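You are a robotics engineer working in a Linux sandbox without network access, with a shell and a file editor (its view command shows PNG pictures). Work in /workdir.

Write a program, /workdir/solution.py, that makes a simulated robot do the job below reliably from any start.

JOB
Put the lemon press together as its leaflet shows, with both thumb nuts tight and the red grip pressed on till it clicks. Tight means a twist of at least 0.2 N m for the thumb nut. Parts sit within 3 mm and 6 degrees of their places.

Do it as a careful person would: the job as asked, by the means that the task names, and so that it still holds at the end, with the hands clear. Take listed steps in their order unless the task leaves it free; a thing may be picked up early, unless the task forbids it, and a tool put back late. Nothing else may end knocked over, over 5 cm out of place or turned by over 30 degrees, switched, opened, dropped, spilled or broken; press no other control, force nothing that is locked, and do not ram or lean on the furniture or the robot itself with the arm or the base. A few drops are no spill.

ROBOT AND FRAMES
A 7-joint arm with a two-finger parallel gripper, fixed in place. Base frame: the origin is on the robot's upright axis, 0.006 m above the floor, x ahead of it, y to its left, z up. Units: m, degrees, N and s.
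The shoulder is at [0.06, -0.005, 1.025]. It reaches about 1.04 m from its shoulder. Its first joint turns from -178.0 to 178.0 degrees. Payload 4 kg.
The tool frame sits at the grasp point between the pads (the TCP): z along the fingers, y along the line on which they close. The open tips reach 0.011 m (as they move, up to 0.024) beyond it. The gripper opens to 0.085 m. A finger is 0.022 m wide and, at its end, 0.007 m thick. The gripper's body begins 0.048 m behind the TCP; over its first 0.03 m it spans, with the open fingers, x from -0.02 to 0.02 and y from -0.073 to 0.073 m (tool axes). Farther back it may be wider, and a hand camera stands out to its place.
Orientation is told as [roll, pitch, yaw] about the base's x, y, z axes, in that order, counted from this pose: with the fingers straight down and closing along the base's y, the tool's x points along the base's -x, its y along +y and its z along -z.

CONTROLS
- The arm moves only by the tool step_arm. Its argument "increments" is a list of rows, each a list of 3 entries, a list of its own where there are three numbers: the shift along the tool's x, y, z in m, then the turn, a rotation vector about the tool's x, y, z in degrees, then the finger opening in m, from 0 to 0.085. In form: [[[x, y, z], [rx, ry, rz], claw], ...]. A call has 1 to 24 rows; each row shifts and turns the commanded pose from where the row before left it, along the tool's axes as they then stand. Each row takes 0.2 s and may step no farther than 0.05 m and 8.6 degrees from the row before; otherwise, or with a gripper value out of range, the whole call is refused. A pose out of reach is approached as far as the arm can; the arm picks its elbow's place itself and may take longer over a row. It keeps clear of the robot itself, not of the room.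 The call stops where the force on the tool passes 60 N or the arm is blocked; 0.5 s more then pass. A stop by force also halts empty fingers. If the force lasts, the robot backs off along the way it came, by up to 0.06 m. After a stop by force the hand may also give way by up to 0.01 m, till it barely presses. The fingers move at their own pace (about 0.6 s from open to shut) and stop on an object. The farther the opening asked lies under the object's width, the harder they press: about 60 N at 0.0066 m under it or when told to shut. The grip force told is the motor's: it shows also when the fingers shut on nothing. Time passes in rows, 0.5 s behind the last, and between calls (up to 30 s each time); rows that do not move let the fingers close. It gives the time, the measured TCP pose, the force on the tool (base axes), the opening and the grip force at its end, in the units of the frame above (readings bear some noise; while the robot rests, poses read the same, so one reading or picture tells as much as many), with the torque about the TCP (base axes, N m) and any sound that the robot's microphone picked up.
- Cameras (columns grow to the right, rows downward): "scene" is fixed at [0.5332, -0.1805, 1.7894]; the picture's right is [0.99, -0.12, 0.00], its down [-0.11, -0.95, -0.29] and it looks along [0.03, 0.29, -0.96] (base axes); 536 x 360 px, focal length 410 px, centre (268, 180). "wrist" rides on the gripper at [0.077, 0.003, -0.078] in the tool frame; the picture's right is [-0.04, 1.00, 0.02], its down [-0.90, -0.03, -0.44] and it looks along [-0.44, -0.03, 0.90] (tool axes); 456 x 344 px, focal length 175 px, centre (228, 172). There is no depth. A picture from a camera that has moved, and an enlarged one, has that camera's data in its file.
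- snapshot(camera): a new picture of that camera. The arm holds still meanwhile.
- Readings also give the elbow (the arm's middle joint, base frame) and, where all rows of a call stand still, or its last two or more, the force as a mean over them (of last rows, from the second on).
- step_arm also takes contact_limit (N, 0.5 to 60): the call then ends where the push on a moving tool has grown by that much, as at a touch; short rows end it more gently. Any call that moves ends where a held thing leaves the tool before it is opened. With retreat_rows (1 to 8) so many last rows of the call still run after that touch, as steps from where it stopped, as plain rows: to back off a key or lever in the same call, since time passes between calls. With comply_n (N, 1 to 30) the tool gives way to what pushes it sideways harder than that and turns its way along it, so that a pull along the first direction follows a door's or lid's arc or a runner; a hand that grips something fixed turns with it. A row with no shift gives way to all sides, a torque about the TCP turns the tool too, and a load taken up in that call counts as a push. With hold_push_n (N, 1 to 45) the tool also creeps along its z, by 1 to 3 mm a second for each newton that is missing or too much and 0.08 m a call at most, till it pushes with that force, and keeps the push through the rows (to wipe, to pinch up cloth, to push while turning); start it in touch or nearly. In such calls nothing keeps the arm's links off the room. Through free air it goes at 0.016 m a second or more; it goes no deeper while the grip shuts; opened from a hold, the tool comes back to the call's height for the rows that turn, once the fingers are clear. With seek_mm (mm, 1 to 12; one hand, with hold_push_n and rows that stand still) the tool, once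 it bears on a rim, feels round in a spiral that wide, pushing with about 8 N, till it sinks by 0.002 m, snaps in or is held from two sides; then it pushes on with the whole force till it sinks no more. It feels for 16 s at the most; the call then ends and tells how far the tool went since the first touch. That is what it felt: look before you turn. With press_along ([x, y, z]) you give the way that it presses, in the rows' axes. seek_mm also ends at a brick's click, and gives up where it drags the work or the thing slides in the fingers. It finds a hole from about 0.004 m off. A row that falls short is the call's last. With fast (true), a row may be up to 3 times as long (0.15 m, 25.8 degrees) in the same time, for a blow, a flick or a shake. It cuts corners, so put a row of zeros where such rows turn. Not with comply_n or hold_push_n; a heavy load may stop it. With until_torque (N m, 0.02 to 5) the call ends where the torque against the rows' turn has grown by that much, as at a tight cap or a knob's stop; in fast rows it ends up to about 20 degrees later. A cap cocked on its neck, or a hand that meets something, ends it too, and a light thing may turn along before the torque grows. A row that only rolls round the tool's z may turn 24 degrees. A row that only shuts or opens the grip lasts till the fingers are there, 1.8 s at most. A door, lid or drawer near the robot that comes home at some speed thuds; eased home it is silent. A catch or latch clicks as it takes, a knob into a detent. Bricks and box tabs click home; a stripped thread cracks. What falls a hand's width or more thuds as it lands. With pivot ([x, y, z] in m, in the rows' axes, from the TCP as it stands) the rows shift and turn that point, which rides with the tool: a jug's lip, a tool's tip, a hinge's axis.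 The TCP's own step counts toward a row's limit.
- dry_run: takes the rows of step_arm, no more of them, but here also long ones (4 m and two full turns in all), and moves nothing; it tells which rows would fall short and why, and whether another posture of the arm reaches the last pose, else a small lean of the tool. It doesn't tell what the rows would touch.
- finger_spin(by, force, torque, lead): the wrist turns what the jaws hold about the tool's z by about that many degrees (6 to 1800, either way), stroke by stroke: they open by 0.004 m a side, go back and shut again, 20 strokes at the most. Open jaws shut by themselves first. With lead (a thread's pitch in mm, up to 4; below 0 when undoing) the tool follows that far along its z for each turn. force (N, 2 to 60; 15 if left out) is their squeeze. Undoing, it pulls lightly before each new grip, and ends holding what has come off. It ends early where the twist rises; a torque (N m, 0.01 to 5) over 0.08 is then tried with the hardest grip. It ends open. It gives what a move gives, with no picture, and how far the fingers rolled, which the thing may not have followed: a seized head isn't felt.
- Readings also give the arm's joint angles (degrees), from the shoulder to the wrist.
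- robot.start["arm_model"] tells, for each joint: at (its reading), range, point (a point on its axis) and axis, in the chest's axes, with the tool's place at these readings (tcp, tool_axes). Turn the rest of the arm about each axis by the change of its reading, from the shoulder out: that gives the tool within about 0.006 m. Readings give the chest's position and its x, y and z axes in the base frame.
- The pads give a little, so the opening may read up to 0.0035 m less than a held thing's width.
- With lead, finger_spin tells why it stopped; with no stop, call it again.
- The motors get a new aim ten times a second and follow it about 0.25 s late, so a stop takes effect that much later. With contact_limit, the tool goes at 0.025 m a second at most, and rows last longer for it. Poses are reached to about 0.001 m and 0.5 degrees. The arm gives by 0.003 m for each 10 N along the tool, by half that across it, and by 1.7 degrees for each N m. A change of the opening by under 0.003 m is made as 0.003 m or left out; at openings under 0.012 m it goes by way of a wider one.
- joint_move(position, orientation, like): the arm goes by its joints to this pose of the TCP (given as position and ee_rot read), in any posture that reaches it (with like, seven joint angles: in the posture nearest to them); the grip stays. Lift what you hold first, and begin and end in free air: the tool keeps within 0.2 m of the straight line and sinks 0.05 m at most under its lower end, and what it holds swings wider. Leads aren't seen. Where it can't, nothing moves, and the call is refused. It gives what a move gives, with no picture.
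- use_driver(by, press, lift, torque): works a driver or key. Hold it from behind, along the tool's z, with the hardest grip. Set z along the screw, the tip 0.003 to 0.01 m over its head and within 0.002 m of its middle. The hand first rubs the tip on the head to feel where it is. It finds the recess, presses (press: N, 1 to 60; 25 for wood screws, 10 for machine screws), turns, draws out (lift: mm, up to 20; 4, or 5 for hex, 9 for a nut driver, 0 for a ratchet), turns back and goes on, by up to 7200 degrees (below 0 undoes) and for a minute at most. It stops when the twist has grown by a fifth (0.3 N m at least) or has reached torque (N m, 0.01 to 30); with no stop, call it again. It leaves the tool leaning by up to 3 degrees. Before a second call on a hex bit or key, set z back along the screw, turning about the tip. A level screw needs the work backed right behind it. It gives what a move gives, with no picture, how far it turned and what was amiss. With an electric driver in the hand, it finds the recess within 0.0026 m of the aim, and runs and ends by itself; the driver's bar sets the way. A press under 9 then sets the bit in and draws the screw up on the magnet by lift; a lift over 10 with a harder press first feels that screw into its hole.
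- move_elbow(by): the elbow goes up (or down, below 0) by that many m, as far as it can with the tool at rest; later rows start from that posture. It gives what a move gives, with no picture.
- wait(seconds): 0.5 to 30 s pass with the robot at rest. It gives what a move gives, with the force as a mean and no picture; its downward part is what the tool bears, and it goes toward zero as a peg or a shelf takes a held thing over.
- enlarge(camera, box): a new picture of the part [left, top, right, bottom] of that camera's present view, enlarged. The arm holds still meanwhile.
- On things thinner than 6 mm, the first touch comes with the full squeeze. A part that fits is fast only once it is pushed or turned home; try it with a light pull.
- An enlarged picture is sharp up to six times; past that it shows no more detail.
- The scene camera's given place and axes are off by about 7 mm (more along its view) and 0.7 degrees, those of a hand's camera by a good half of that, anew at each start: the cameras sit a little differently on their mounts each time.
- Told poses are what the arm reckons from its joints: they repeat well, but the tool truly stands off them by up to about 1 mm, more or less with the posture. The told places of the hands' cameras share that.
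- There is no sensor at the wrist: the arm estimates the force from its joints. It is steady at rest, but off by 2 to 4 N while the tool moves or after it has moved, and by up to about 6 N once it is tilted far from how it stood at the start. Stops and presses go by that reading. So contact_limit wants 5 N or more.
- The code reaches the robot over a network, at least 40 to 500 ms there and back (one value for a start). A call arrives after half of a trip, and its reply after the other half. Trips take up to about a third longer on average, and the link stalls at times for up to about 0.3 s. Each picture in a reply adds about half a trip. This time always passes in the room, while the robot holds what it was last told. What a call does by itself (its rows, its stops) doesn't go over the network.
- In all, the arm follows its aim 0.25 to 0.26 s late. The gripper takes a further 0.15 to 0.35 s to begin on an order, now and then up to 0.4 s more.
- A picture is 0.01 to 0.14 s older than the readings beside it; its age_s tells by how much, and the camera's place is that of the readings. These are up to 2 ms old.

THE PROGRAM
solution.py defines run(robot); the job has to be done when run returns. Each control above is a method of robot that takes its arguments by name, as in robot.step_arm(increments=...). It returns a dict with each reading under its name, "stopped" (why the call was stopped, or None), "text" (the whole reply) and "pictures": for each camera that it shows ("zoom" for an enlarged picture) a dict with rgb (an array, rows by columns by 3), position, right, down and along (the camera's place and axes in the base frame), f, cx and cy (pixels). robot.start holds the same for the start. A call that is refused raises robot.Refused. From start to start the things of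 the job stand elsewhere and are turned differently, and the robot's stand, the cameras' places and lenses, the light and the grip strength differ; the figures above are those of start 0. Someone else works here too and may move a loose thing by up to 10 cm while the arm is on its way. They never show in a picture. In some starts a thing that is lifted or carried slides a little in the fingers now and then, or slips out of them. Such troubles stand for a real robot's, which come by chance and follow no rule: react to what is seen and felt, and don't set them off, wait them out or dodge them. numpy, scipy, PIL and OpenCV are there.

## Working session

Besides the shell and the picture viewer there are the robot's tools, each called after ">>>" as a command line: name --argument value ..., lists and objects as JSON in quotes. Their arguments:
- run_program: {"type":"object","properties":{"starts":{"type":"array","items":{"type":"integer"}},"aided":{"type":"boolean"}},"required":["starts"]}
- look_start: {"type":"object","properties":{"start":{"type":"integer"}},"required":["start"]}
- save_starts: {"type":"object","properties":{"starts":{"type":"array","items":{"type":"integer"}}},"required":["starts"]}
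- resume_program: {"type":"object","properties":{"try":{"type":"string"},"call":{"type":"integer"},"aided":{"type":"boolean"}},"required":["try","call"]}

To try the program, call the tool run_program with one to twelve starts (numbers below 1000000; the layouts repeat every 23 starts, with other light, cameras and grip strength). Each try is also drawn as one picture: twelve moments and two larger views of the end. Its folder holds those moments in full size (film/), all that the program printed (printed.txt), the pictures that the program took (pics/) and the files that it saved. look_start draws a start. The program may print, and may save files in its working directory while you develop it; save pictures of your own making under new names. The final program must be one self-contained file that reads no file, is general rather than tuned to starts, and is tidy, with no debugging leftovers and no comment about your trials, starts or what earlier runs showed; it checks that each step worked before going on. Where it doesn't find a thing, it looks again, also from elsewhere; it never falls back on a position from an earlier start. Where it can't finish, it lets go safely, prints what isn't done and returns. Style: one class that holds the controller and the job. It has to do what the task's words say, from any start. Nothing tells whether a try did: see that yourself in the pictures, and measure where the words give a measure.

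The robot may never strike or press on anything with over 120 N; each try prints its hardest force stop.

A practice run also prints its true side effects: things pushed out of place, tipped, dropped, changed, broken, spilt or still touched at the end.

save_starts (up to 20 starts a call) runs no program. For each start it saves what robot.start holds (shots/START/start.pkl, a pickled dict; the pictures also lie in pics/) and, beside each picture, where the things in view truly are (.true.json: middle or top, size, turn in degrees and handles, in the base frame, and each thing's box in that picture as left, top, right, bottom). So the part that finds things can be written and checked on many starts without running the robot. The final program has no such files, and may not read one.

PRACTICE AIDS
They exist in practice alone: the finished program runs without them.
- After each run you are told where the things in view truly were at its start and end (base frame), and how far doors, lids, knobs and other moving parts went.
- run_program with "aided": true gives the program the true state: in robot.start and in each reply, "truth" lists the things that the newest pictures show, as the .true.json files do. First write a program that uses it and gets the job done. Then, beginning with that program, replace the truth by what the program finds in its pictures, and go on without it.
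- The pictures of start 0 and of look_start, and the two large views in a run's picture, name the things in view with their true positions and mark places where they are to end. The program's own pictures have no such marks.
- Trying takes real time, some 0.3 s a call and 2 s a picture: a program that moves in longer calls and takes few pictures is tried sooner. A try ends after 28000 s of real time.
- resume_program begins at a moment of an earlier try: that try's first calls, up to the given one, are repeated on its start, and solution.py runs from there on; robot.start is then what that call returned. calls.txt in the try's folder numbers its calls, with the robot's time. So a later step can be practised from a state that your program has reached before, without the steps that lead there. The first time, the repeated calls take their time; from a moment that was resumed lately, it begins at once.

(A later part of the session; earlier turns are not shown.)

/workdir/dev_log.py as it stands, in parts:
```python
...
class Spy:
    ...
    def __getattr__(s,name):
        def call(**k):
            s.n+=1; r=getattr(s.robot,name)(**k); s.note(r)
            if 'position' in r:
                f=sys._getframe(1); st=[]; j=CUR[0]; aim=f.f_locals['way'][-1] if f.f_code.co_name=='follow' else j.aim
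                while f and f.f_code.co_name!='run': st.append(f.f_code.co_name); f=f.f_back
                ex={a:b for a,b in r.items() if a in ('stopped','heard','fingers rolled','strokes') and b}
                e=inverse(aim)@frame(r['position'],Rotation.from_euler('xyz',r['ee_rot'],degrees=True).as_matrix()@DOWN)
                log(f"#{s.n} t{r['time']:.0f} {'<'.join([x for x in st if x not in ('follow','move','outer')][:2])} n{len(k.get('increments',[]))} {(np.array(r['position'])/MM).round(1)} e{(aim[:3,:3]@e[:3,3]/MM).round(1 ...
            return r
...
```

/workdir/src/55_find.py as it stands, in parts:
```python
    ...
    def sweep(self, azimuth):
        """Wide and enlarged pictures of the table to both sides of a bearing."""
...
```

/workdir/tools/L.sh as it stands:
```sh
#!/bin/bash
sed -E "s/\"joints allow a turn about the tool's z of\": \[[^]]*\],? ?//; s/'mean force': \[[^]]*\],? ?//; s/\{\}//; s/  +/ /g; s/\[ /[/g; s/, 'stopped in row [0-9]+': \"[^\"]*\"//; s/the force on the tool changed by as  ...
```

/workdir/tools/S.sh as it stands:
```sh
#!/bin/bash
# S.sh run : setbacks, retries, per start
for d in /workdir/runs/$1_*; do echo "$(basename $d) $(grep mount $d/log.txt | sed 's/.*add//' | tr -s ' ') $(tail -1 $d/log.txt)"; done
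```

>>> run_program --starts '[0,24,25,27,28,29,7,32,33,34]' --aided true

```text
start 0: the program ran to its end; ended at 1979 s after 1159 calls; force stops 0; side effects: none; picture: runs/015_start0/film.png
truly, at the start (base frame, m): lemon press base middle [0.612, 0.175, 0.827], turned 93.0 degrees; steel beaker middle [0.684, -0.071, 0.77], turned -67.0 degrees; short sleeve middle [0.206, 0.314, 0.763], turned 92.0 degrees; short sleeve middle [0.499, 0.335, 0.763], turned 41.0 degrees; ring bridge middle [0.277, 0.37, 0.757], turned 26.0 degrees; pip strainer middle [0.764, -0.189, 0.757], turned 22.0 degrees; reamer cone middle [0.764, -0.03, 0.763], turned 10.0 degrees; domed plunger middle [0.857, 0.009, 0.803], turned -60.0 degrees; long sleeve middle [0.397, 0.311, 0.785], turned 164.0 degrees; long sleeve middle [0.466, 0.361, 0.785], turned -30.0 degrees; crossbar middle [0.253, 0.448, 0.758], turned -145.0 degrees; guide bush middle [0.909, 0.091, 0.743], turned 138.0 degrees; thumb nut middle [0.486, 0.555, 0.742], turned -22.0 degrees; thumb nut middle [0.489, 0.426, 0.753], turned 97.0 degrees; palm grip middle [0.842, -0.163, 0.759], turned -77.0 degrees
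truly, at the end (base frame, m): lemon press base middle [0.688, 0.11, 0.827], turned 5.0 degrees; steel beaker middle [0.687, 0.11, 0.777], turned 163.0 degrees; short sleeve middle [0.623, 0.105, 0.781], turned 143.0 degrees; short sleeve middle [0.755, 0.116, 0.781], turned 178.0 degrees; ring bridge middle [0.688, 0.11, 0.814], turned -175.0 degrees; pip strainer middle [0.688, 0.11, 0.823], turned -78.0 degrees; domed plunger middle [0.687, 0.11, 0.88], turned -71.0 degrees; long sleeve middle [0.622, 0.105, 0.858], turned -92.0 degrees; long sleeve middle [0.755, 0.115, 0.858], turned -33.0 degrees; crossbar middle [0.689, 0.11, 0.903], turned -175.0 degrees; guide bush middle [0.688, 0.11, 0.907], turned 27.0 degrees; thumb nut middle [0.334, 0.314, 0.753], turned -30.0 degrees; thumb nut middle [0.622, 0.105, 0.915], turned -54.0 degrees; palm grip middle [0.863, -0.215, 0.759], turned -77.0 degrees; peg board middle [0.356, 0.404, 0.747], turned -55.0 degrees
steel beaker: it is not where it was seen
thumb nut: it does not show on its rod
thumb nut: it does not show on its rod
thumb nut: it does not sit right
thumb nut: it is stuck
thumb nut: it does not show on its rod
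thumb nut: it does not show in its seat
thumb nut: the press was not in its place
thumb nut: it does not go into its seat
thumb nut: it does not go into its seat
thumb nut: it does not go into its seat
thumb nut: it does not go into its seat
thumb nut: it does not go into its seat
Stopped, as the thumb nut could not be fitted. Not done: thumb nut, thumb nut, palm grip

start 24: the program ran to its end; ended at 1577 s after 744 calls; force stops 0; side effects: none; picture: runs/015_start24/film.png
truly, at the start (base frame, m): lemon press base middle [0.556, 0.307, 0.828], turned -63.0 degrees; steel beaker middle [0.52, 0.018, 0.774], turned 114.0 degrees; short sleeve middle [0.282, 0.342, 0.778], turned -89.0 degrees; short sleeve middle [0.214, 0.633, 0.766], turned 145.0 degrees; ring bridge middle [0.201, 0.391, 0.761], turned -121.0 degrees; pip strainer middle [0.761, 0.013, 0.761], turned 116.0 degrees; reamer cone middle [0.613, 0.068, 0.767], turned 148.0 degrees; domed plunger middle [0.785, 0.169, 0.795], turned 124.0 degrees; long sleeve middle [0.316, 0.355, 0.788], turned 94.0 degrees; long sleeve middle [0.321, 0.406, 0.788], turned -95.0 degrees; crossbar middle [0.112, 0.449, 0.759], turned -120.0 degrees; guide bush middle [0.631, 0.2, 0.759], turned 23.0 degrees; thumb nut middle [0.281, 0.564, 0.757], turned -21.0 degrees; thumb nut middle [0.413, 0.502, 0.748], turned 63.0 degrees; palm grip middle [0.719, -0.135, 0.755], turned -63.0 degrees; draining board middle [0.639, 0.02, 0.744], turned -38.0 degrees
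truly, at the end (base frame, m): lemon press base middle [0.555, 0.307, 0.828], turned -63.0 degrees; steel beaker middle [0.556, 0.308, 0.78], turned -10.0 degrees; short sleeve middle [0.526, 0.364, 0.783], turned -171.0 degrees; short sleeve middle [0.584, 0.25, 0.783], turned 110.0 degrees; ring bridge middle [0.556, 0.308, 0.815], turned 117.0 degrees; pip strainer middle [0.556, 0.308, 0.825], turned -142.0 degrees; domed plunger middle [0.556, 0.309, 0.879], turned -89.0 degrees; long sleeve middle [0.585, 0.25, 0.858], turned -60.0 degrees; long sleeve middle [0.527, 0.365, 0.858], turned 67.0 degrees; crossbar middle [0.555, 0.308, 0.901], turned 116.0 degrees; guide bush middle [0.556, 0.308, 0.906], turned 141.0 degrees; thumb nut middle [0.584, 0.25, 0.913], turned -12.0 degrees; thumb nut middle [0.527, 0.365, 0.913], turned -124.0 degrees; palm grip middle [0.556, 0.309, 0.941], turned -53.0 degrees
guide bush: it is not where it was seen
palm grip: the fingers did not get round it
palm grip: the fingers did not get round it
palm grip: the fingers did not get round it
palm grip: it slipped out of the fingers
The lemon press is assembled.

start 25: the program ran to its end; ended at 1502 s after 947 calls; force stops 0; side effects: none; picture: runs/015_start25/film.png
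truly, at the start (base frame, m): lemon press base middle [0.586, 0.112, 0.829], turned -106.0 degrees; steel beaker middle [0.651, -0.085, 0.774], turned 61.0 degrees; short sleeve middle [0.282, 0.279, 0.777], turned -57.0 degrees; short sleeve middle [0.487, 0.31, 0.766], turned -131.0 degrees; ring bridge middle [0.292, 0.377, 0.76], turned -162.0 degrees; pip strainer middle [0.694, -0.174, 0.761], turned 131.0 degrees; reamer cone middle [0.781, -0.085, 0.767], turned 139.0 degrees; domed plunger middle [0.837, 0.011, 0.807], turned -163.0 degrees; long sleeve middle [0.387, 0.321, 0.788], turned -33.0 degrees; long sleeve middle [0.438, 0.374, 0.788], turned -136.0 degrees; crossbar middle [0.26, 0.436, 0.761], turned 23.0 degrees; guide bush middle [0.417, 0.537, 0.758], turned -127.0 degrees; thumb nut middle [0.722, 0.065, 0.757], turned -147.0 degrees; thumb nut middle [0.554, 0.442, 0.744], turned 112.0 degrees; palm grip middle [0.921, -0.144, 0.754], turned 58.0 degrees; peg board middle [0.357, 0.387, 0.75], turned -52.0 degrees
truly, at the end (base frame, m): lemon press base middle [0.611, 0.116, 0.829], turned -120.0 degrees; steel beaker middle [0.612, 0.117, 0.779], turned -14.0 degrees; short sleeve middle [0.578, 0.06, 0.783], turned 124.0 degrees; short sleeve middle [0.644, 0.172, 0.783], turned 92.0 degrees; ring bridge middle [0.611, 0.116, 0.816], turned 60.0 degrees; pip strainer middle [0.611, 0.116, 0.825], turned 114.0 degrees; domed plunger middle [0.611, 0.117, 0.881], turned -135.0 degrees; long sleeve middle [0.644, 0.173, 0.859], turned 12.0 degrees; long sleeve middle [0.578, 0.06, 0.859], turned 99.0 degrees; crossbar middle [0.611, 0.116, 0.903], turned 60.0 degrees; guide bush middle [0.611, 0.116, 0.908], turned -97.0 degrees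; thumb nut middle [0.644, 0.172, 0.916], turned -27.0 degrees; thumb nut middle [0.578, 0.059, 0.916], turned 49.0 degrees; palm grip middle [0.611, 0.117, 0.944], turned -156.0 degrees
short sleeve: it slipped out of the fingers
thumb nut: it is not where it was seen
thumb nut: it does not go into its seat
thumb nut: it does not go into its seat
thumb nut: the press was not in its place
thumb nut: it does not go into its seat
The lemon press is assembled.

start 27: the program ran to its end; ended at 1415 s after 1352 calls; force stops 0; side effects: none; picture: runs/015_start27/film.png
truly, at the start (base frame, m): lemon press base middle [0.5, 0.227, 0.828], turned 50.0 degrees; steel beaker middle [0.58, -0.007, 0.773], turned -72.0 degrees; short sleeve middle [0.356, 0.387, 0.764], turned 80.0 degrees; short sleeve middle [0.382, 0.448, 0.776], turned -22.0 degrees; ring bridge middle [0.19, 0.48, 0.758], turned -136.0 degrees; pip strainer middle [0.676, -0.108, 0.759], turned 30.0 degrees; reamer cone middle [0.786, -0.063, 0.759], turned -47.0 degrees; domed plunger middle [0.799, 0.133, 0.805], turned -117.0 degrees; long sleeve middle [0.321, 0.403, 0.787], turned 178.0 degrees; long sleeve middle [0.288, 0.388, 0.787], turned 83.0 degrees; crossbar middle [0.165, 0.546, 0.759], turned 42.0 degrees; guide bush middle [0.373, 0.502, 0.757], turned 90.0 degrees; thumb nut middle [0.326, 0.626, 0.755], turned -121.0 degrees; thumb nut middle [0.759, 0.179, 0.755], turned 135.0 degrees; palm grip middle [0.708, 0.058, 0.762], turned 18.0 degrees; peg board middle [0.26, 0.496, 0.749], turned -56.0 degrees
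truly, at the end (base frame, m): lemon press base middle [0.5, 0.227, 0.828], turned 50.0 degrees; steel beaker middle [0.501, 0.227, 0.778], turned -171.0 degrees; short sleeve middle [0.543, 0.278, 0.782], turned 170.0 degrees; short sleeve middle [0.458, 0.177, 0.782], turned 103.0 degrees; ring bridge middle [0.501, 0.227, 0.815], turned 50.0 degrees; pip strainer middle [0.501, 0.227, 0.824], turned 109.0 degrees; domed plunger middle [0.501, 0.226, 0.88], turned -97.0 degrees; long sleeve middle [0.542, 0.278, 0.858], turned 3.0 degrees; long sleeve middle [0.459, 0.177, 0.858], turned 163.0 degrees; crossbar middle [0.501, 0.227, 0.903], turned 50.0 degrees; guide bush middle [0.586, -0.013, 0.759], turned -115.0 degrees; thumb nut middle [0.332, 0.629, 0.755], turned -121.0 degrees; thumb nut middle [0.759, 0.179, 0.755], turned 135.0 degrees; palm grip middle [0.708, 0.058, 0.762], turned 18.0 degrees
ring bridge: it slipped out of the fingers
ring bridge: it slipped out of the fingers
reamer cone: it is not where it was seen
guide bush: it is not where it was seen
guide bush: it slipped out of the fingers
guide bush: the arm was stopped on its way
guide bush: it is not where it was seen
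guide bush: it is nowhere to be seen
guide bush: it is nowhere to be seen
guide bush: it is nowhere to be seen
guide bush: it is nowhere to be seen
guide bush: it is nowhere to be seen
guide bush: it is nowhere to be seen
guide bush: it is nowhere to be seen
guide bush: it is nowhere to be seen
guide bush: it is nowhere to be seen
guide bush: it is nowhere to be seen
guide bush: it is nowhere to be seen
guide bush: it is nowhere to be seen
guide bush: it is nowhere to be seen
guide bush: it is nowhere to be seen
Stopped, as the guide bush could not be fitted. Not done: guide bush, thumb nut, thumb nut, palm grip

start 28: the program ran to its end; ended at 1350 s after 728 calls; force stops 0; side effects: none; picture: runs/015_start28/film.png
truly, at the start (base frame, m): lemon press base middle [0.46, -0.157, 0.821], turned -18.0 degrees; steel beaker middle [0.343, -0.348, 0.767], turned 45.0 degrees; short sleeve middle [0.317, 0.097, 0.771], turned -41.0 degrees; short sleeve middle [0.379, 0.006, 0.739], turned 2.0 degrees; ring bridge middle [0.404, 0.165, 0.754], turned 168.0 degrees; pip strainer middle [0.344, -0.439, 0.754], turned -132.0 degrees; reamer cone middle [0.454, -0.379, 0.761], turned -163.0 degrees; domed plunger middle [0.578, -0.337, 0.799], turned -136.0 degrees; long sleeve middle [0.435, 0.062, 0.781], turned -90.0 degrees; long sleeve middle [0.504, 0.09, 0.781], turned 95.0 degrees; crossbar middle [0.41, 0.266, 0.754], turned 0.0 degrees; guide bush middle [0.648, -0.46, 0.74], turned -39.0 degrees; thumb nut middle [0.575, 0.069, 0.75], turned 48.0 degrees; thumb nut middle [0.61, 0.157, 0.75], turned 81.0 degrees; palm grip middle [0.465, -0.513, 0.757], turned -50.0 degrees; peg board middle [0.458, 0.164, 0.744], turned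 -92.0 degrees
truly, at the end (base frame, m): lemon press base middle [0.459, -0.157, 0.821], turned -18.0 degrees; ring bridge middle [0.459, -0.157, 0.808], turned -18.0 degrees; pip strainer middle [0.46, -0.158, 0.818], turned -120.0 degrees; domed plunger middle [0.46, -0.158, 0.872], turned -109.0 degrees; long sleeve middle [0.521, -0.177, 0.851], turned -91.0 degrees; long sleeve middle [0.398, -0.138, 0.851], turned 94.0 degrees; crossbar middle [0.459, -0.157, 0.894], turned -18.0 degrees; guide bush middle [0.46, -0.158, 0.899], turned 82.0 degrees; thumb nut middle [0.398, -0.138, 0.906], turned 158.0 degrees; thumb nut middle [0.521, -0.177, 0.906], turned 22.0 degrees; palm grip middle [0.46, -0.158, 0.934], turned 157.0 degrees
steel beaker: it slipped out of the fingers
ring bridge: it slipped out of the fingers
palm grip: it slipped out of the fingers
The lemon press is assembled.

start 29: the program did not end by itself; ended at 70 s after 67 calls; force stops 0; side effects: none; picture: runs/015_start29/film.png
truly, at the start (base frame, m): lemon press base middle [0.659, 0.137, 0.833], turned -170.0 degrees; steel beaker middle [0.664, -0.17, 0.776], turned -175.0 degrees; short sleeve middle [0.402, 0.49, 0.769], turned 69.0 degrees; short sleeve middle [0.461, 0.244, 0.781], turned 23.0 degrees; ring bridge middle [0.359, 0.287, 0.763], turned 41.0 degrees; pip strainer middle [0.75, -0.297, 0.763], turned 134.0 degrees; reamer cone middle [0.753, -0.096, 0.769], turned -88.0 degrees; domed plunger middle [0.951, -0.05, 0.799], turned 129.0 degrees; long sleeve middle [0.415, 0.197, 0.792], turned 112.0 degrees; long sleeve middle [0.502, 0.294, 0.792], turned -79.0 degrees; crossbar middle [0.304, 0.367, 0.764], turned -164.0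 degrees; guide bush middle [0.889, 0.002, 0.749], turned -5.0 degrees; thumb nut middle [0.47, 0.412, 0.759], turned -81.0 degrees; thumb nut middle [0.558, 0.462, 0.747], turned 42.0 degrees; palm grip middle [0.801, -0.127, 0.766], turned -34.0 degrees; peg board middle [0.399, 0.32, 0.753], turned -57.0 degrees
truly, at the end (base frame, m): lemon press base middle [0.659, 0.137, 0.833], turned -170.0 degrees; steel beaker middle [0.664, -0.17, 0.776], turned -175.0 degrees; short sleeve middle [0.402, 0.49, 0.769], turned 69.0 degrees; ring bridge middle [0.359, 0.287, 0.763], turned 41.0 degrees; pip strainer middle [0.75, -0.297, 0.763], turned 134.0 degrees; reamer cone middle [0.753, -0.096, 0.769], turned -88.0 degrees; domed plunger middle [0.951, -0.05, 0.799], turned 129.0 degrees; crossbar middle [0.304, 0.367, 0.764], turned -164.0 degrees; guide bush middle [0.889, 0.002, 0.749], turned -5.0 degrees; palm grip middle [0.801, -0.127, 0.766], turned -34.0 degrees

start 7: the program ran to its end; ended at 997 s after 772 calls; force stops 0; side effects: none; picture: runs/015_start7/film.png
truly, at the start (base frame, m): lemon press base middle [0.487, -0.158, 0.833], turned -48.0 degrees; steel beaker middle [0.419, -0.466, 0.781], turned -26.0 degrees; short sleeve middle [0.469, 0.018, 0.784], turned 90.0 degrees; short sleeve middle [0.294, 0.027, 0.773], turned -32.0 degrees; ring bridge middle [0.406, 0.087, 0.767], turned -162.0 degrees; pip strainer middle [0.379, -0.568, 0.768], turned 12.0 degrees; reamer cone middle [0.558, -0.498, 0.775], turned 159.0 degrees; domed plunger middle [0.646, -0.557, 0.813], turned 16.0 degrees; long sleeve middle [0.387, 0.001, 0.794], turned 145.0 degrees; long sleeve middle [0.532, -0.006, 0.794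], turned -52.0 degrees; crossbar middle [0.403, 0.164, 0.768], turned -178.0 degrees; guide bush middle [0.649, -0.456, 0.767], turned 146.0 degrees; thumb nut middle [0.598, 0.064, 0.763], turned 131.0 degrees; thumb nut middle [0.595, 0.127, 0.763], turned -177.0 degrees; palm grip middle [0.452, -0.565, 0.771], turned -10.0 degrees; peg board middle [0.462, 0.079, 0.758], turned -88.0 degrees
truly, at the end (base frame, m): lemon press base middle [0.497, -0.191, 0.833], turned -64.0 degrees; steel beaker middle [0.498, -0.19, 0.786], turned -59.0 degrees; short sleeve middle [0.469, -0.135, 0.789], turned -30.0 degrees; short sleeve middle [0.525, -0.247, 0.789], turned 82.0 degrees; ring bridge middle [0.497, -0.191, 0.821], turned 116.0 degrees; pip strainer middle [0.498, -0.19, 0.83], turned 8.0 degrees; domed plunger middle [0.498, -0.189, 0.883], turned 12.0 degrees; long sleeve middle [0.47, -0.134, 0.862], turned 110.0 degrees; long sleeve middle [0.525, -0.247, 0.862], turned -72.0 degrees; crossbar middle [0.497, -0.19, 0.905], turned 116.0 degrees; guide bush middle [0.498, -0.19, 0.909], turned 161.0 degrees; thumb nut middle [0.509, 0.142, 0.763], turned 150.0 degrees; thumb nut middle [0.525, -0.247, 0.923], turned -124.0 degrees; palm grip middle [0.452, -0.565, 0.771], turned -10.0 degrees; peg board middle [0.462, 0.079, 0.758], turned -88.0 degrees
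guide bush: it is not where it was seen
thumb nut: it does not show in its seat
thumb nut: the press was not in its place
thumb nut: something is in the way to its seat
thumb nut: something is in the way to its seat
thumb nut: something is in the way to its seat
thumb nut: something is in the way to its seat
thumb nut: the press was not in its place
thumb nut: something is in the way to its seat
thumb nut: something is in the way to its seat
thumb nut: something is in the way to its seat
thumb nut: something is in the way to its seat
thumb nut: something is in the way to its seat
thumb nut: something is in the way to its seat
thumb nut: something is in the way to its seat
thumb nut: something is in the way to its seat
Stopped, as the thumb nut could not be fitted. Not done: thumb nut, thumb nut, palm grip

start 32: the program ran to its end; ended at 953 s after 599 calls; force stops 0; side effects: none; picture: runs/015_start32/film.png
truly, at the start (base frame, m): lemon press base middle [0.588, -0.118, 0.821], turned -87.0 degrees; steel beaker middle [0.385, -0.414, 0.768], turned 54.0 degrees; short sleeve middle [0.498, -0.022, 0.76], turned 39.0 degrees; short sleeve middle [0.536, 0.05, 0.771], turned -70.0 degrees; ring bridge middle [0.412, 0.129, 0.755], turned -1.0 degrees; pip strainer middle [0.6, -0.626, 0.755], turned 0.0 degrees; reamer cone middle [0.513, -0.576, 0.761], turned -162.0 degrees; domed plunger middle [0.661, -0.523, 0.799], turned 86.0 degrees; long sleeve middle [0.353, 0.058, 0.782], turned 30.0 degrees; long sleeve middle [0.471, 0.051, 0.782], turned 144.0 degrees; crossbar middle [0.399, 0.199, 0.756], turned -162.0 degrees; guide bush middle [0.597, -0.383, 0.753], turned 118.0 degrees; thumb nut middle [0.65, 0.144, 0.74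], turned 124.0 degrees; thumb nut middle [0.658, 0.074, 0.74], turned -12.0 degrees; palm grip middle [0.38, -0.567, 0.758], turned -25.0 degrees; peg board middle [0.463, 0.117, 0.746], turned -84.0 degrees
truly, at the end (base frame, m): lemon press base middle [0.563, -0.117, 0.821], turned -65.0 degrees; steel beaker middle [0.564, -0.117, 0.773], turned -12.0 degrees; short sleeve middle [0.537, -0.061, 0.777], turned -72.0 degrees; short sleeve middle [0.589, -0.174, 0.777], turned 132.0 degrees; ring bridge middle [0.563, -0.118, 0.808], turned -65.0 degrees; pip strainer middle [0.563, -0.117, 0.817], turned 10.0 degrees; domed plunger middle [0.564, -0.117, 0.871], turned 66.0 degrees; long sleeve middle [0.59, -0.174, 0.85], turned 46.0 degrees; long sleeve middle [0.537, -0.061, 0.85], turned -9.0 degrees; crossbar middle [0.564, -0.117, 0.892], turned 115.0 degrees; guide bush middle [0.564, -0.117, 0.897], turned 109.0 degrees; thumb nut middle [0.589, -0.174, 0.904], turned -93.0 degrees; thumb nut middle [0.658, 0.074, 0.74], turned -12.0 degrees; palm grip middle [0.38, -0.567, 0.758], turned -25.0 degrees; lemon press leaflet middle [0.844, -0.224, 0.865], turned -94.0 degrees; draining board middle [0.508, -0.504, 0.738], turned -89.0 degrees
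guide bush: it is not where it was seen
thumb nut: it does not show on its rod
thumb nut: it does not sit right
thumb nut: the arm was stopped on its way
thumb nut: the arm was stopped on its way
thumb nut: the arm was stopped on its way
thumb nut: the arm was stopped on its way
thumb nut: the arm was stopped on its way
thumb nut: the arm was stopped on its way
thumb nut: the arm was stopped on its way
thumb nut: the arm was stopped on its way
thumb nut: the arm was stopped on its way
thumb nut: the arm was stopped on its way
thumb nut: the arm was stopped on its way
thumb nut: the arm was stopped on its way
thumb nut: the arm was stopped on its way
Stopped, as the thumb nut could not be fitted. Not done: thumb nut, thumb nut, palm grip

start 33: the program ran to its end; ended at 28 s after 19 calls; force stops 0; side effects: none; picture: runs/015_start33/film.png
truly, at the start (base frame, m): lemon press base middle [0.544, -0.207, 0.839], turned -71.0 degrees; steel beaker middle [0.328, -0.524, 0.785], turned 136.0 degrees; short sleeve middle [0.421, 0.047, 0.787], turned -63.0 degrees; short sleeve middle [0.456, 0.018, 0.787], turned 49.0 degrees; ring bridge middle [0.415, 0.142, 0.77], turned -7.0 degrees; pip strainer middle [0.345, -0.634, 0.771], turned 98.0 degrees; reamer cone middle [0.443, -0.582, 0.778], turned 14.0 degrees; domed plunger middle [0.559, -0.513, 0.817], turned -46.0 degrees; long sleeve middle [0.407, 0.001, 0.798], turned -150.0 degrees; long sleeve middle [0.507, 0.019, 0.798], turned -90.0 degrees; crossbar middle [0.435, 0.218, 0.771], turned -14.0 degrees; guide bush middle [0.594, 0.022, 0.768], turned -65.0 degrees; thumb nut middle [0.61, 0.17, 0.766], turned 29.0 degrees; thumb nut middle [0.581, -0.439, 0.767], turned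 -176.0 degrees; palm grip middle [0.479, -0.438, 0.774], turned -90.0 degrees; draining board middle [0.431, -0.526, 0.753], turned -82.0 degrees
truly, at the end (base frame, m): lemon press base middle [0.544, -0.207, 0.839], turned -71.0 degrees; steel beaker middle [0.328, -0.524, 0.785], turned 136.0 degrees; short sleeve middle [0.421, 0.047, 0.787], turned -63.0 degrees; short sleeve middle [0.456, 0.018, 0.787], turned 49.0 degrees; ring bridge middle [0.415, 0.142, 0.77], turned -7.0 degrees; pip strainer middle [0.345, -0.634, 0.771], turned 98.0 degrees; reamer cone middle [0.443, -0.582, 0.778], turned 14.0 degrees; domed plunger middle [0.559, -0.513, 0.817], turned -46.0 degrees; long sleeve middle [0.407, 0.001, 0.798], turned -150.0 degrees; long sleeve middle [0.507, 0.019, 0.798], turned -90.0 degrees; crossbar middle [0.435, 0.218, 0.771], turned -14.0 degrees; guide bush middle [0.594, 0.022, 0.768], turned -65.0 degrees; thumb nut middle [0.61, 0.17, 0.766], turned 29.0 degrees; thumb nut middle [0.581, -0.439, 0.767], turned -176.0 degrees; palm grip middle [0.479, -0.438, 0.774], turned -90.0 degrees
Stopped, as the arm was stopped on its way. Not done: short sleeve, short sleeve, steel beaker, ring bridge, pip strainer, reamer cone, domed plunger, long sleeve, long sleeve, crossbar, guide bush, thumb nut, thumb nut, palm grip

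start 34: the program did not end by itself; ended at 67 s after 67 calls; force stops 0; side effects: none; picture: runs/015_start34/film.png
truly, at the start (base frame, m): lemon press base middle [0.528, -0.118, 0.838], turned -147.0 degrees; steel beaker middle [0.424, -0.433, 0.785], turned -32.0 degrees; short sleeve middle [0.476, 0.05, 0.789], turned -67.0 degrees; short sleeve middle [0.431, 0.018, 0.789], turned -179.0 degrees; ring bridge middle [0.377, 0.139, 0.772], turned -23.0 degrees; pip strainer middle [0.425, -0.547, 0.772], turned 33.0 degrees; reamer cone middle [0.514, -0.606, 0.779], turned -15.0 degrees; domed plunger middle [0.604, -0.411, 0.817], turned -148.0 degrees; long sleeve middle [0.427, 0.046, 0.799], turned -31.0 degrees; long sleeve middle [0.363, 0.016, 0.799], turned 108.0 degrees; crossbar middle [0.378, 0.208, 0.773], turned -1.0 degrees; guide bush middle [0.717, -0.46, 0.759], turned 28.0 degrees; thumb nut middle [0.629, 0.198, 0.757], turned 82.0 degrees; thumb nut middle [0.644, 0.119, 0.757], turned 111.0 degrees; palm grip middle [0.492, -0.433, 0.775], turned 125.0 degrees; lemon press leaflet middle [0.787, -0.13, 0.882], turned -84.0 degrees
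truly, at the end (base frame, m): lemon press base middle [0.528, -0.118, 0.838], turned -147.0 degrees; steel beaker middle [0.424, -0.433, 0.785], turned -32.0 degrees; short sleeve middle [0.476, 0.05, 0.789], turned -67.0 degrees; short sleeve middle [0.431, 0.018, 0.789], turned -179.0 degrees; ring bridge middle [0.377, 0.139, 0.772], turned -23.0 degrees; pip strainer middle [0.425, -0.547, 0.772], turned 33.0 degrees; reamer cone middle [0.514, -0.606, 0.779], turned -15.0 degrees; domed plunger middle [0.604, -0.411, 0.817], turned -148.0 degrees; long sleeve middle [0.427, 0.046, 0.799], turned -31.0 degrees; long sleeve middle [0.363, 0.016, 0.799], turned 108.0 degrees; crossbar middle [0.378, 0.208, 0.773], turned -1.0 degrees; guide bush middle [0.717, -0.46, 0.759], turned 28.0 degrees; thumb nut middle [0.629, 0.198, 0.757], turned 82.0 degrees; thumb nut middle [0.644, 0.119, 0.757], turned 111.0 degrees; palm grip middle [0.492, -0.433, 0.775], turned 125.0 degrees; draining board middle [0.516, -0.476, 0.755], turned -89.0 degrees
```

```bash
cd /workdir
ls runs/015_start29; tail -3 runs/015_start29/printed.txt; tail -2 runs/015_start29/log.txt | cut -c1-200; tail -2 runs/015_start29/calls.txt | cut -c1-200; tail -7 runs/015_start33/log.txt | cut -c1-330; free -m; cat /sys/fs/cgroup/memory.max /sys/fs/cgroup/memory.events; tools/S.sh 015 | cut -c1-120
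```

```text
calls.txt
film
film.png
log.txt
pics
printed.txt
solution.py
#62 t65 travel<sweep n7 [ 513.4 -316.2 1080.1] e[-0.1  0.   0.1] 0.3 F[-1  1  0] o85.1 g0 
  mount [-1.8  0.9 -1.8  1.6  1.4 -0.1] pads add [ 5.9  2.   0.8  0.9 -0.7  1.1]
66 69.6 s enlarge
67 70.0 s enlarge
#9 t14 travel<spot_base n7 [ 509.9   -4.8 1119.4] e[-0.1  0.2 -0.6] 0.1 F[ 2 -1  1] o85.3 g0 
#11 t17 travel<spot_base n7 [ 590.3 -147.9 1120.1] e[-1.  -0.5  0.1] 0.3 F[ 1  2 -4] o85.3 g0 
#13 t19 travel<spot_base n7 [ 449.5 -230.2 1120.1] e[-0.2 -0.2  0.1] 0.3 F[3 1 0] o85.3 g0 
#17 t25 travel<sweep n22 [ 409.  -318.6 1111.2] e[ 77.1 164.5  31.2] 78.7 F[2 0 0] o85.3 g0 
#18 t26 rise<retreat n1 [ 409.  -318.6 1111.2] e[0. 0. 0.] 0.1 F[2 0 0] o85.3 g0 
#19 t28 travel<retreat n9 [ 369.8 -258.  1150.2] e[0.  0.  0.2] 0.3 F[1 0 0] o85.3 g0 
real 19.599 cpu 3.086
               total        used        free      shared  buff/cache   available
Mem:            3983         360        3485          13         365        3623
Swap:              0           0           0
015_start0  [ 1.8 0.9 0.4 0.4 -0.5 -0.5] real 4490.48 cpu 72.676
015_start24  [-1.5 0.1 0.1 0.1 -0. 1.4] real 2082.045 cpu 63.592
015_start25  [-0.4 0.2 0.1 0.1 0.4 -0.5] real 2763.7 cpu 62.273
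015_start27  [ 0.4 0.7 0.3 0.3 -0.4 0.6] real 1346.835 cpu 131.721
015_start28  [-0.6 0.7 0.4 0.3 0.1 0.3] real 1863.665 cpu 64.527
015_start29  [ 5.9 2. 0.8 0.9 -0.7 1.1]   mount [-1.8  0.9 -1.8  1.6  1.4 -0.1] pads add [ 5.9  2.   0.8  0.9 -0.7  1.1]
015_start32  [-1.1 -0.2 -0.2 -0.1 0.1 0.8] real 1332.612 cpu 55.094
015_start33  real 19.599 cpu 3.086
015_start34  [-0.4 -0.2 -0.1 -0.1 0.3 -0.3]   mount [ 2.6  2.3  7.8  2.1  1.8 -2.9] pads add [-0.4 -0.2 -0.1 -0.1  0.3 -
015_start7  [-1.1 0.6 0.4 0.3 0. 0.8] real 1200.663 cpu 68.971cat: /sys/fs/cgroup/memory.max: No such file or directory
cat: /sys/fs/cgroup/memory.events: No such file or directory
```

```bash
cd /workdir && head -4 runs/015_start33/log.txt | cut -c1-200; head -c 1500 runs/015_start33/pics/000_wrist.json | tr -d ' \n' | cut -c1-300; echo; for s in 7 32 0; do tools/L.sh runs/015_start$s > /tmp/l$s; n=$(grep -n '!!!!! thumb' /tmp/l$s | head -1 | cut -d: -f1); echo "--- $s"; sed -n "$((n-16)),$((n+1))p" /tmp/l$s | grep -v stock | cut -c1-215; done
```

```text
#1 t1 unwind<survey n3 [ 262.8 -380.5 1100.3] e[0.  0.3 0.3] 0.1 F[ 2  1 -1] o85.3 g0 
#2 t4 unwind<survey n6 [ 262.  -381.4 1099.7] e[-0.8 -0.6 -0.3] 0.5 F[ 2 -1  0] o85.3 g0 
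#5 t9 travel<spot_base n19 [ 449.6  220.3 1119.6] e[-0.1  0.3 -0.4] 0.2 F[2 0 0] o85.3 g0 
#7 t12 travel<spot_base n7 [ 591.5  136.7 1120. ] e[ 0.2 -0.7  0. ] 0.4 F[ 2  1 -1] o85.3 g0 
{"position":[0.1842,-0.3809,1.0922],"right":[-0.047,0.9983,-0.0338],"down":[0.9063,0.0568,0.4187],"along":[0.42,-0.011,-0.9075],"f":156.2,"cx":228.0,"cy":172.0,"age_s":0.028}

--- 7
#531 t759 travel<sweep n16 [394.6 -440.1 1079.3] e[-1.2 0.5 -0.7] 0.2 F[-2 1 1] o0.0 g45 
#535 t762 travel<sweep n7 [525.4 -299. 1080.2] e[0.9 0.4 0.2] 0.2 F[-1 2 1] o0.0 g45 
#539 t765 travel<sweep n7 [596.5 -122.4 1079.7] e[-0.7 0.4 -0.3] 0.2 F[-2 1 4] o0.0 g45 
#543 t768 travel<sweep n7 [604.7 67.8 1079.1] e[-0.4 -0.2 -0.9] 0.2 F[-2 0 -1] o0.0 g45 
#547 t772 travel<sweep n7 [547.8 250.3 1080. ] e[0.5 0.2 0. ] 0.4 F[0 2 1] o0.0 g45 
#551 t774 travel<sweep n7 [431. 401.2 1079.1] e[0.4 -0.2 -0.9] 0.4 F[-1 2 -1] o0.0 g45 
#555 t781 travel<sweep n24 [495.7 330.3 1079.9] e[0.1 -0.5 -0.1] 0.1 F[-2 1 1] o0.0 g45 
#556 t782 travel<sweep n2 [495.3 330.4 1080.3] e[-0.3 -0.4 0.3] 0.2 F[-2 1 0] o0.0 g45 
#560 t785 travel<sweep n7 [583.7 160.9 1079.6] e[-0.5 -0.7 -0.4] 0.2 F[-1 2 0] o0.0 g45 
#564 t788 travel<sweep n7 [609.4 -27.9 1078.9] e[-0.1 -0.2 -1.1] 0.0 F[-1 0 0] o0.0 g44 
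#568 t791 travel<sweep n7 [568.5 -214.5 1079.4] e[-0.1 -0.2 -0.6] 0.3 F[-2 3 1] o0.0 g45 
#572 t794 travel<sweep n7 [466.8 -375.7 1079.8] e[0.4 -0.1 -0.2] 0.1 F[-1 0 0] o0.0 g45 
#576 t797 travel<sweep n7 [315.5 -492.5 1079.4] e[0.4 -0.2 -0.6] 0.0 F[-1 2 0] o0.0 g45 
!!!!! thumb nut RuntimeError('it does not show in its seat')
#580 t803 rise<carry_out n1 [315.8 -492.3 1079.6] e[0.5 0.1 -0.1] 0.1 F[-1 2 0] o0.0 g45 
--- 32
 check_seat.measure thumb nut p233 d=[-0.1 0.2 -2.1] r=[-0.1 -0.2 6.3] lean 1 sup 0.61 weak 0.60 ev 68 vs truth [0. 0.4 -0.4] tilt 0
#551 t729 travel<screw_down n4 [593. -179.4 954.6] e[-0. 0.2 -0. ] 0.1 F[1 0 0] o38.4 g0 
#552 t731 descend<screw_down n7 [593.4 -179.5 929.7] e[0.4 0. 0.1] 0.1 F[-1 1 0] o38.4 g0 
 screw_down.best_fit thumb nut p234 d=[-0. -0.5 0.3] r=[-0. -0. 0.1] lean 0 sup 0.71 weak 0.63 ev 38 vs truth [-0. -0.2 -0.1] tilt 0
#554 t732 settle<screw_down n1 [593.2 -179.7 929.9] e[0.2 0.5 0. ] 0.2 F[-1 1 0] o38.4 g0 
#555 t795 spin_nut<screw_down n0 [592.5 -179.9 927.2] e[-0.5 0.3 -2.7] 130.3 F[-1 0 1] o38.4 g0 {'fingers rolled': 850.0, 'strokes': 6}
#556 t796 set_claw<screw_down n1 [592.5 -179.9 927.1] e[-0. 0. -0.1] 0.0 F[-1 0 0] o38.4 g0 
 screw_down.best_fit thumb nut p235 d=[-0.7 -0.2 0.1] r=[-0. 0. -8.] lean 0 sup 0.59 weak 0.50 ev 31 vs truth [-0.7 -0.3 0.2] tilt 0
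#558 t797 settle<screw_down n1 [592.3 -179.9 926.9] e[0. 0.4 -0.4] 0.2 F[-1 0 1] o38.4 g0 
#559 t857 spin_nut<screw_down n0 [591.5 -180.4 924.8] e[-0.8 -0.1 -2.5] 9.7 F[0 0 0] o38.4 g0 {'fingers rolled': 710.0, 'strokes': 5}
#560 t858 set_claw<screw_down n1 [591.5 -180.4 924.9] e[-0. -0. 0.1] 0.1 F[0 0 1] o38.4 g0 
 screw_down.best_fit thumb nut p236 d=[-0.4 -0. 0.1] r=[0. 0. 7.5] lean 0 sup 0.66 weak 0.54 ev 35 vs truth [-0.1 0.6 0.3] tilt 0
#562 t859 settle<screw_down n1 [591.7 -180.2 925. ] e[-0.2 0.2 -0.3] 0.2 F[0 0 0] o38.4 g0 
#563 t919 spin_nut<screw_down n0 [591.8 -176.9 926.2] e[-0.1 3.5 0.9] 1.1 F[-1 2 0] o38.4 g0 {'fingers rolled': 720.0, 'strokes': 5}
#564 t920 set_claw<screw_down n1 [591.8 -176.9 926.2] e[0. 0. 0.] 0.0 F[-1 2 0] o38.4 g0 
 screw_down.best_fit thumb nut p237 d=[-0.2 -0.3 0.1] r=[-0. -0. 1.5] lean 0 sup 0.08 weak 0.07 ev 4 vs truth [2.6 -6.7 1.5] tilt 0
!!!!! thumb nut RuntimeError('it does not show on its rod')
#566 t922 rise<carry_out n5 [591.9 -176.3 1013.1] e[0.1 0.6 -0.1] 0.1 F[-1 2 1] o38.4 g0 
--- 0
#566 t920 set_claw<screw_down n1 [613.7 105.7 938.1] e[0. -0. -0.1] 0.0 F[0 -2 -1] o41.3 g0 
 screw_down.best_fit thumb nut p236 d=[0.4 -2.4 -0.3] r=[-0. -0. 20.6] lean 0 sup 0.64 weak 0.57 ev 34 vs truth [-2. 0.1 1.6] tilt 0
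#568 t921 settle<screw_down n1 [614.8 105.6 936.9] e[0.8 -0.5 -0.8] 0.2 F[0 -1 0] o41.3 g0 
#569 t922 settle<screw_down n1 [613.9 106.9 937.1] e[-0.1 0.8 -0.6] 0.2 F[0 -2 -1] o41.3 g0 
#570 t923 settle<screw_down n1 [613.9 105.7 938. ] e[-0.1 -0.4 0.3] 0.2 F[0 -2 -1] o41.3 g0 
#571 t1001 spin_nut<screw_down n0 [614.2 106. 940. ] e[0.2 -0.1 2.3] 52.7 F[1 -2 -1] o41.3 g0 {'fingers rolled': 673.0, 'strokes': 8}
#572 t1002 set_claw<screw_down n1 [614.2 106. 939.9] e[0. 0. -0.1] 0.0 F[1 -2 -1] o41.3 g0 
 screw_down.best_fit thumb nut p237 d=[-0.6 -1.6 -2.9] r=[-0. -0. 23.6] lean 0 sup 0.72 weak 0.61 ev 38 vs truth [-0.6 0.5 0.7] tilt 0
#574 t1003 settle<screw_down n1 [613.1 104.1 936.4] e[-0.3 -0.4 -0.4] 0.2 F[0 -1 -1] o41.3 g0 
#575 t1063 spin_nut<screw_down n0 [614.7 105.3 936.7] e[1.3 0.8 -0.1] 46.9 F[1 -2 -1] o41.3 g0 {'fingers rolled': 770.0, 'strokes': 5}
#576 t1063 set_claw<screw_down n1 [614.7 105.3 936.7] e[0. 0. 0.] 0.0 F[1 -2 -1] o41.3 g0 
 screw_down.best_fit thumb nut p238 d=[-0.6 0.4 -0.4] r=[-0. -0. 13.7] lean 0 sup 0.67 weak 0.55 ev 35 vs truth [-1.2 -0.1 0.6] tilt 0
#578 t1064 settle<screw_down n1 [612.4 104.4 936.8] e[-0.4 -0.5 0.1] 0.1 F[1 -2 -2] o41.3 g0 
#579 t1144 spin_nut<screw_down n0 [614.6 106.5 937.5] e[1.8 1.6 0.8] 119.8 F[0 -2 -1] o41.3 g0 {'fingers rolled': 786.0, 'strokes': 7}
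#580 t1144 set_claw<screw_down n1 [614.6 106.5 937.4] e[0. -0. -0.1] 0.1 F[0 -2 -1] o41.3 g0 
 screw_down.best_fit thumb nut p239 d=[0.3 0.9 2.4] r=[-0. -0. 20.1] lean 0 sup 0.16 weak 0.08 ev 8 vs truth [0.1 -3.2 3.6] tilt 0
!!!!! thumb nut RuntimeError('it does not show on its rod')
#582 t1146 rise<carry_out n4 [614.6 106.3 1014.5] e[-0. -0.2 0.2] 0.0 F[0 -1 0] o41.3 g0 
```

```bash
cd /workdir && for r in 013_start3 013_start8 015_start24 015_start28 015_start25 015_start7 015_start0; do echo "--- $r"; tools/L.sh runs/$r | grep 'spin_nut' | head -11 | sed -E "s/spin_nut<//; s/ n0 \[[^]]*\]//; s/'fingers rolled'/r/; s/'strokes'/s/; s/'stopped'//; s/F\[[^]]*\]//; s/the twist at the wrist//" | cut -c1-150; done;  n=$(grep -n 'start_nut' /tmp/l7 | head -1 | cut -d: -f1); sed -n "$((n-9)),$((n+6))p" /tmp/l7 | cut -c1-260 | grep -v best_fit
```

```text
--- 013_start3
#492 t695 screw_down e[1.1 1.9 -1. ] 120.1  o40.7 g0 {r: 240.0, s: 2}
#496 t760 screw_down e[-0.1 -0.1 -4.5] 30.3  o40.3 g0 {r: 750.0, s: 5}
#500 t824 screw_down e[0.1 -0.1 -2.6] 0.7  o39.2 g0 {r: 720.0, s: 5}
#504 t879 screw_down e[0.9 -0.4 -1.5] 12.4  o39.2 g0 {: ' rose to the torque asked for', r: 346.0, s: 5}
#508 t900 screw_down e[0.4 -0.2 0.1] 43.9  o39.2 g0 {: ' rose to the torque asked for', r: 1.0, s: 2}
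#546 t960 screw_down e[-0.1 -0.3 -1. ] 119.8  o42.2 g0 {r: 240.0, s: 2}
#553 t1026 screw_down e[0.8 -0.9 -2.6] 0.2  o42.2 g0 {r: 720.0, s: 5}
#557 t1103 screw_down e[0.3 -0.1 -4.4] 0.5  o42.2 g0 {r: 900.0, s: 6}
#561 t1144 screw_down e[0.9 0.1 -0.1] 177.7  o42.2 g0 {: ' rose to the torque asked for', r: 218.0, s: 4}
#565 t1159 screw_down e[-0.3 -0.2 0. ] 2.5  o40.3 g0 {: ' rose to the torque asked for', r: 1.0, s: 2}
--- 013_start8
#520 t654 screw_down e[0.3 0. -0.8] 60.0  o43.9 g0 {r: 240.0, s: 3}
#524 t720 screw_down e[0.5 0.2 -2.7] 150.3  o43.9 g0 {r: 870.0, s: 6}
#528 t783 screw_down e[0.5 -0.3 -1.9] 0.5  o43.9 g0 {r: 720.0, s: 5}
#532 t840 screw_down e[0.7 0.1 -0.4] 147.6  o44.5 g0 {: ' rose to the torque asked for', r: 446.0, s: 5}
#536 t854 screw_down e[0.4 -0.2 0.1] 4.4  o41.2 g0 {: ' rose to the torque asked for', r: 1.0, s: 2}
#570 t909 screw_down e[-0.7 -0.2 -0.5] 60.1  o42.0 g0 {r: 240.0, s: 3}
#575 t974 screw_down e[-0.5 0.1 -2.6] 110.1  o42.4 g0 {r: 830.0, s: 6}
#579 t1048 screw_down e[0.1 -0.1 -3.5] 0.9  o41.2 g0 {r: 900.0, s: 6}
#583 t1090 screw_down e[0. 0.4 0.4] 121.8  o41.2 g0 {: ' rose to the torque asked for', r: 283.0, s: 4}
#587 t1103 screw_down e[0.1 -0. 0.2] 4.1  o41.2 g0 {: ' rose to the torque asked for', r: 1.0, s: 2}
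--- 015_start24
#525 t862 start_nut e[0. -0. -1.3] 179.8  o39.1 g0 {r: 360.0, s: 3}
#535 t937 screw_down e[-0.2 0.7 -2.6] 100.2  o38.9 g0 {r: 820.0, s: 6}
#539 t1000 screw_down e[0.6 0.3 -1.8] 9.7  o38.9 g0 {r: 710.0, s: 5}
#543 t1044 screw_down e[0.2 0.8 0.8] 77.0  o38.9 g0 {: ' rose to the torque asked for', r: 334.0, s: 4}
#547 t1060 screw_down e[-0.1 -0.1 0.3] 4.6  o38.9 g0 {: ' rose to the torque asked for', r: 1.0, s: 2}
#596 t1167 start_nut e[0.5 -0. -1.1] 1.1  o38.9 g0 {r: 360.0, s: 3}
#606 t1241 screw_down e[-0.1 0.3 -2. ] 60.7  o38.9 g0 {r: 780.0, s: 5}
#610 t1316 screw_down e[-0.2 -0.1 -2.8] 0.1  o38.9 g0 {r: 900.0, s: 6}
#614 t1348 screw_down e[0.3 0.8 0.4] 39.6  o38.9 g0 {: ' rose to the torque asked for', r: 157.0, s: 3}
#618 t1364 screw_down e[0.2 0.6 0. ] 3.4  o38.9 g0 {: ' rose to the torque asked for', r: 1.0, s: 2}
--- 015_start28
#546 t730 start_nut e[0.9 -0.1 -1.3] 179.8  o40.4 g0 {r: 360.0, s: 3}
#558 t819 screw_down e[-0. -0.1 -2.3] 29.8  o39.2 g0 {r: 750.0, s: 5}
#562 t880 screw_down e[0.3 -0.2 -2.5] 0.9  o39.2 g0 {r: 720.0, s: 5}
#566 t922 screw_down e[-0. -0.7 -0.8] 97.4  o39.2 g0 {: ' rose to the torque asked for', r: 309.0, s: 4}
#570 t936 screw_down e[-0. -0.1 0.1] 4.9  o39.2 g0 {: ' rose to the torque asked for', r: 1.0, s: 2}
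#604 t997 start_nut e[0.1 -0.1 -1.2] 179.8  o40.4 g0 {r: 360.0, s: 3}
#616 t1086 screw_down e[-0. 0.2 -3. ] 49.9  o39.2 g0 {r: 770.0, s: 5}
#620 t1162 screw_down e[0.2 -0.3 -2.9] 0.5  o39.2 g0 {r: 900.0, s: 6}
#624 t1198 screw_down e[-0.2 -0.7 -0.5] 117.5  o39.2 g0 {: ' rose to the torque asked for', r: 94.0, s: 4}
#628 t1212 screw_down e[0. -0.2 0.3] 5.0  o39.2 g0 {: ' rose to the torque asked for', r: 1.0, s: 2}
--- 015_start25
#513 t618 start_nut e[-0.3 0.3 -1.1] 180.0  o42.5 g0 {r: 360.0, s: 3}
#523 t691 screw_down e[-0.3 -0.3 -3.4] 90.3  o42.5 g0 {r: 810.0, s: 6}
#527 t753 screw_down e[0.4 -0.7 -2. ] 0.4  o42.5 g0 {r: 720.0, s: 5}
#531 t823 screw_down e[-0. -0.6 -1.9] 110.5  o43.3 g0 {: ' rose to the torque asked for', r: 655.0, s: 6}
#536 t839 screw_down e[-0.7 -0.2 0.6] 9.7  o40.3 g0 {: ' rose to the torque asked for', r: 1.0, s: 2}
#837 t1168 start_nut e[-0.9 1.7 -2.3] 179.6  o40.3 g0 {r: 360.0, s: 3}
#848 t1239 screw_down e[0.9 0. -2.3] 60.9  o39.6 g0 {r: 780.0, s: 5}
#853 t1303 screw_down e[0.9 -0.4 -2.1] 0.3  o39.2 g0 {r: 720.0, s: 5}
#857 t1374 screw_down e[0.2 0.3 -2.1] 69.0  o39.6 g0 {: ' rose to the torque asked for', r: 701.0, s: 6}
#861 t1388 screw_down e[0.2 0.5 0.7] 2.5  o40.3 g0 {: ' rose to the torque asked for', r: 1.0, s: 2}
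--- 015_start7
#513 t734 start_nut e[-0.5 -0.7 -2.1] 14.8  o0.0 g45 {: 'the grip shut on nothing', r: 221.0, s: 7}
--- 015_start0
#539 t650 start_nut e[-0.3 -0.1 -1.1] 179.6  o44.1 g0 {r: 360.0, s: 3}
#549 t720 screw_down e[-0.1 0.4 -3.3] 90.1  o44.1 g0 {r: 810.0, s: 6}
#553 t795 screw_down e[0. 0.9 -2.3] 0.5  o44.1 g0 {r: 900.0, s: 6}
#557 t849 screw_down e[0.9 1. -0.4] 69.7  o42.9 g0 {: ' rose to the torque asked for', r: 279.0, s: 6}
#561 t858 screw_down e[-0.1 -0.5 -0.1] 30.3  o41.0 g0 {r: 30.0, s: 1}
#565 t919 screw_down e[0.1 -2.8 0.8] 38.2  o41.3 g0 {r: 760.0, s: 5}
#571 t1001 screw_down e[0.2 -0.1 2.3] 52.7  o41.3 g0 {r: 673.0, s: 8}
#575 t1063 screw_down e[1.3 0.8 -0.1] 46.9  o41.3 g0 {r: 770.0, s: 5}
#579 t1144 screw_down e[1.8 1.6 0.8] 119.8  o41.3 g0 {r: 786.0, s: 7}
#591 t1231 screw_down e[0.1 -2.6 1.1] 10.1  o41.3 g0 {r: 536.0, s: 10}
#595 t1309 screw_down e[1. -3.2 1.7] 21.6  o40.6 g0 {r: 524.0, s: 9}
 sight_held.fit thumb nut p226 d=[-0.1 -0.4 0. ] r=[0. -0. 0.1] lean 1 sup 0.70 weak 0.58 ev 36 vs truth [0.9 0.1 -0.3] tilt 0
#507 t675 settle<insert n1 [530.2 -205.1 953.6] e[0.5 -0.6 -0.6] 0.3 F[-1 1 0] o26.9 g44 
#508 t676 settle<insert n1 [529.1 -203.9 954.3] e[-0.6 0.6 0.1] 0.3 F[0 1 -1] o26.9 g44 
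#509 t677 settle<insert n1 [530. -204.8 954.4] e[0.3 -0.3 0.2] 0.3 F[-2 1 -1] o26.9 g43 
#510 t678 settle<insert n1 [529.9 -204.4 953.8] e[0.2 0.1 -0.4] 0.5 F[-2 2 0] o26.9 g44 
#511 t680 descend<insert n12 [529.6 -204.4 944.1] e[-0.1 0.1 7. ] 0.6 F[-1 0 2] o25.5 g34 {'stopped': "stopped in row 11: touch"}
#512 t682 descend<insert n5 [529.5 -204.4 944.1] e[-0.2 0.1 7.4] 0.5 F[0 0 2] o25.5 g33 {'stopped': "stopped in row 4: touch"}
 foot 185.972 of 178.0
#513 t734 spin_nut<start_nut n0 [529.2 -205.2 942. ] e[-0.5 -0.7 -2.1] 14.8 F[-3 3 2] o0.0 g45 {'stopped': 'the grip shut on nothing', 'fingers rolled': 221.0, 'strokes': 7}
#514 t736 draw_off<start_nut n4 [528.8 -204.9 967.8] e[-0.4 0.3 0. ] 0.1 F[-1 0 0] o0.0 g45 
#515 t738 travel<check_seat n5 [488.3 -224.7 969.2] e[-0.6 0.5 -0.5] 0.0 F[-3 1 1] o0.0 g45 
#517 t740 travel<check_seat n5 [569.5 -184.7 969.3] e[-0. 0.5 -0.4] 0.1 F[-1 1 -1] o0.0 g45 
 check_seat.measure thumb nut p228 d=[-1.1 1.8 0.4] r=[-0. -0. 21.3] lean 0 sup 0.06 weak 0.06 ev 7 vs truth [-16.2 24.3 -6.3] tilt 0
 check_seat.measure thumb nut p228 d=[1.1 -0.3 -1.1] r=[-0.1 -0.2 -17.1] lean 1 sup 0.07 weak 0.05 ev 8 vs truth [-14.4 22.3 -0.5] tilt 0
#519 t743 travel<look_round n11 [474.2 -180.8 1034.4] e[-0.1 0.1 -0.3] 0.2 F[-2 2 2] o0.0 g45 
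```

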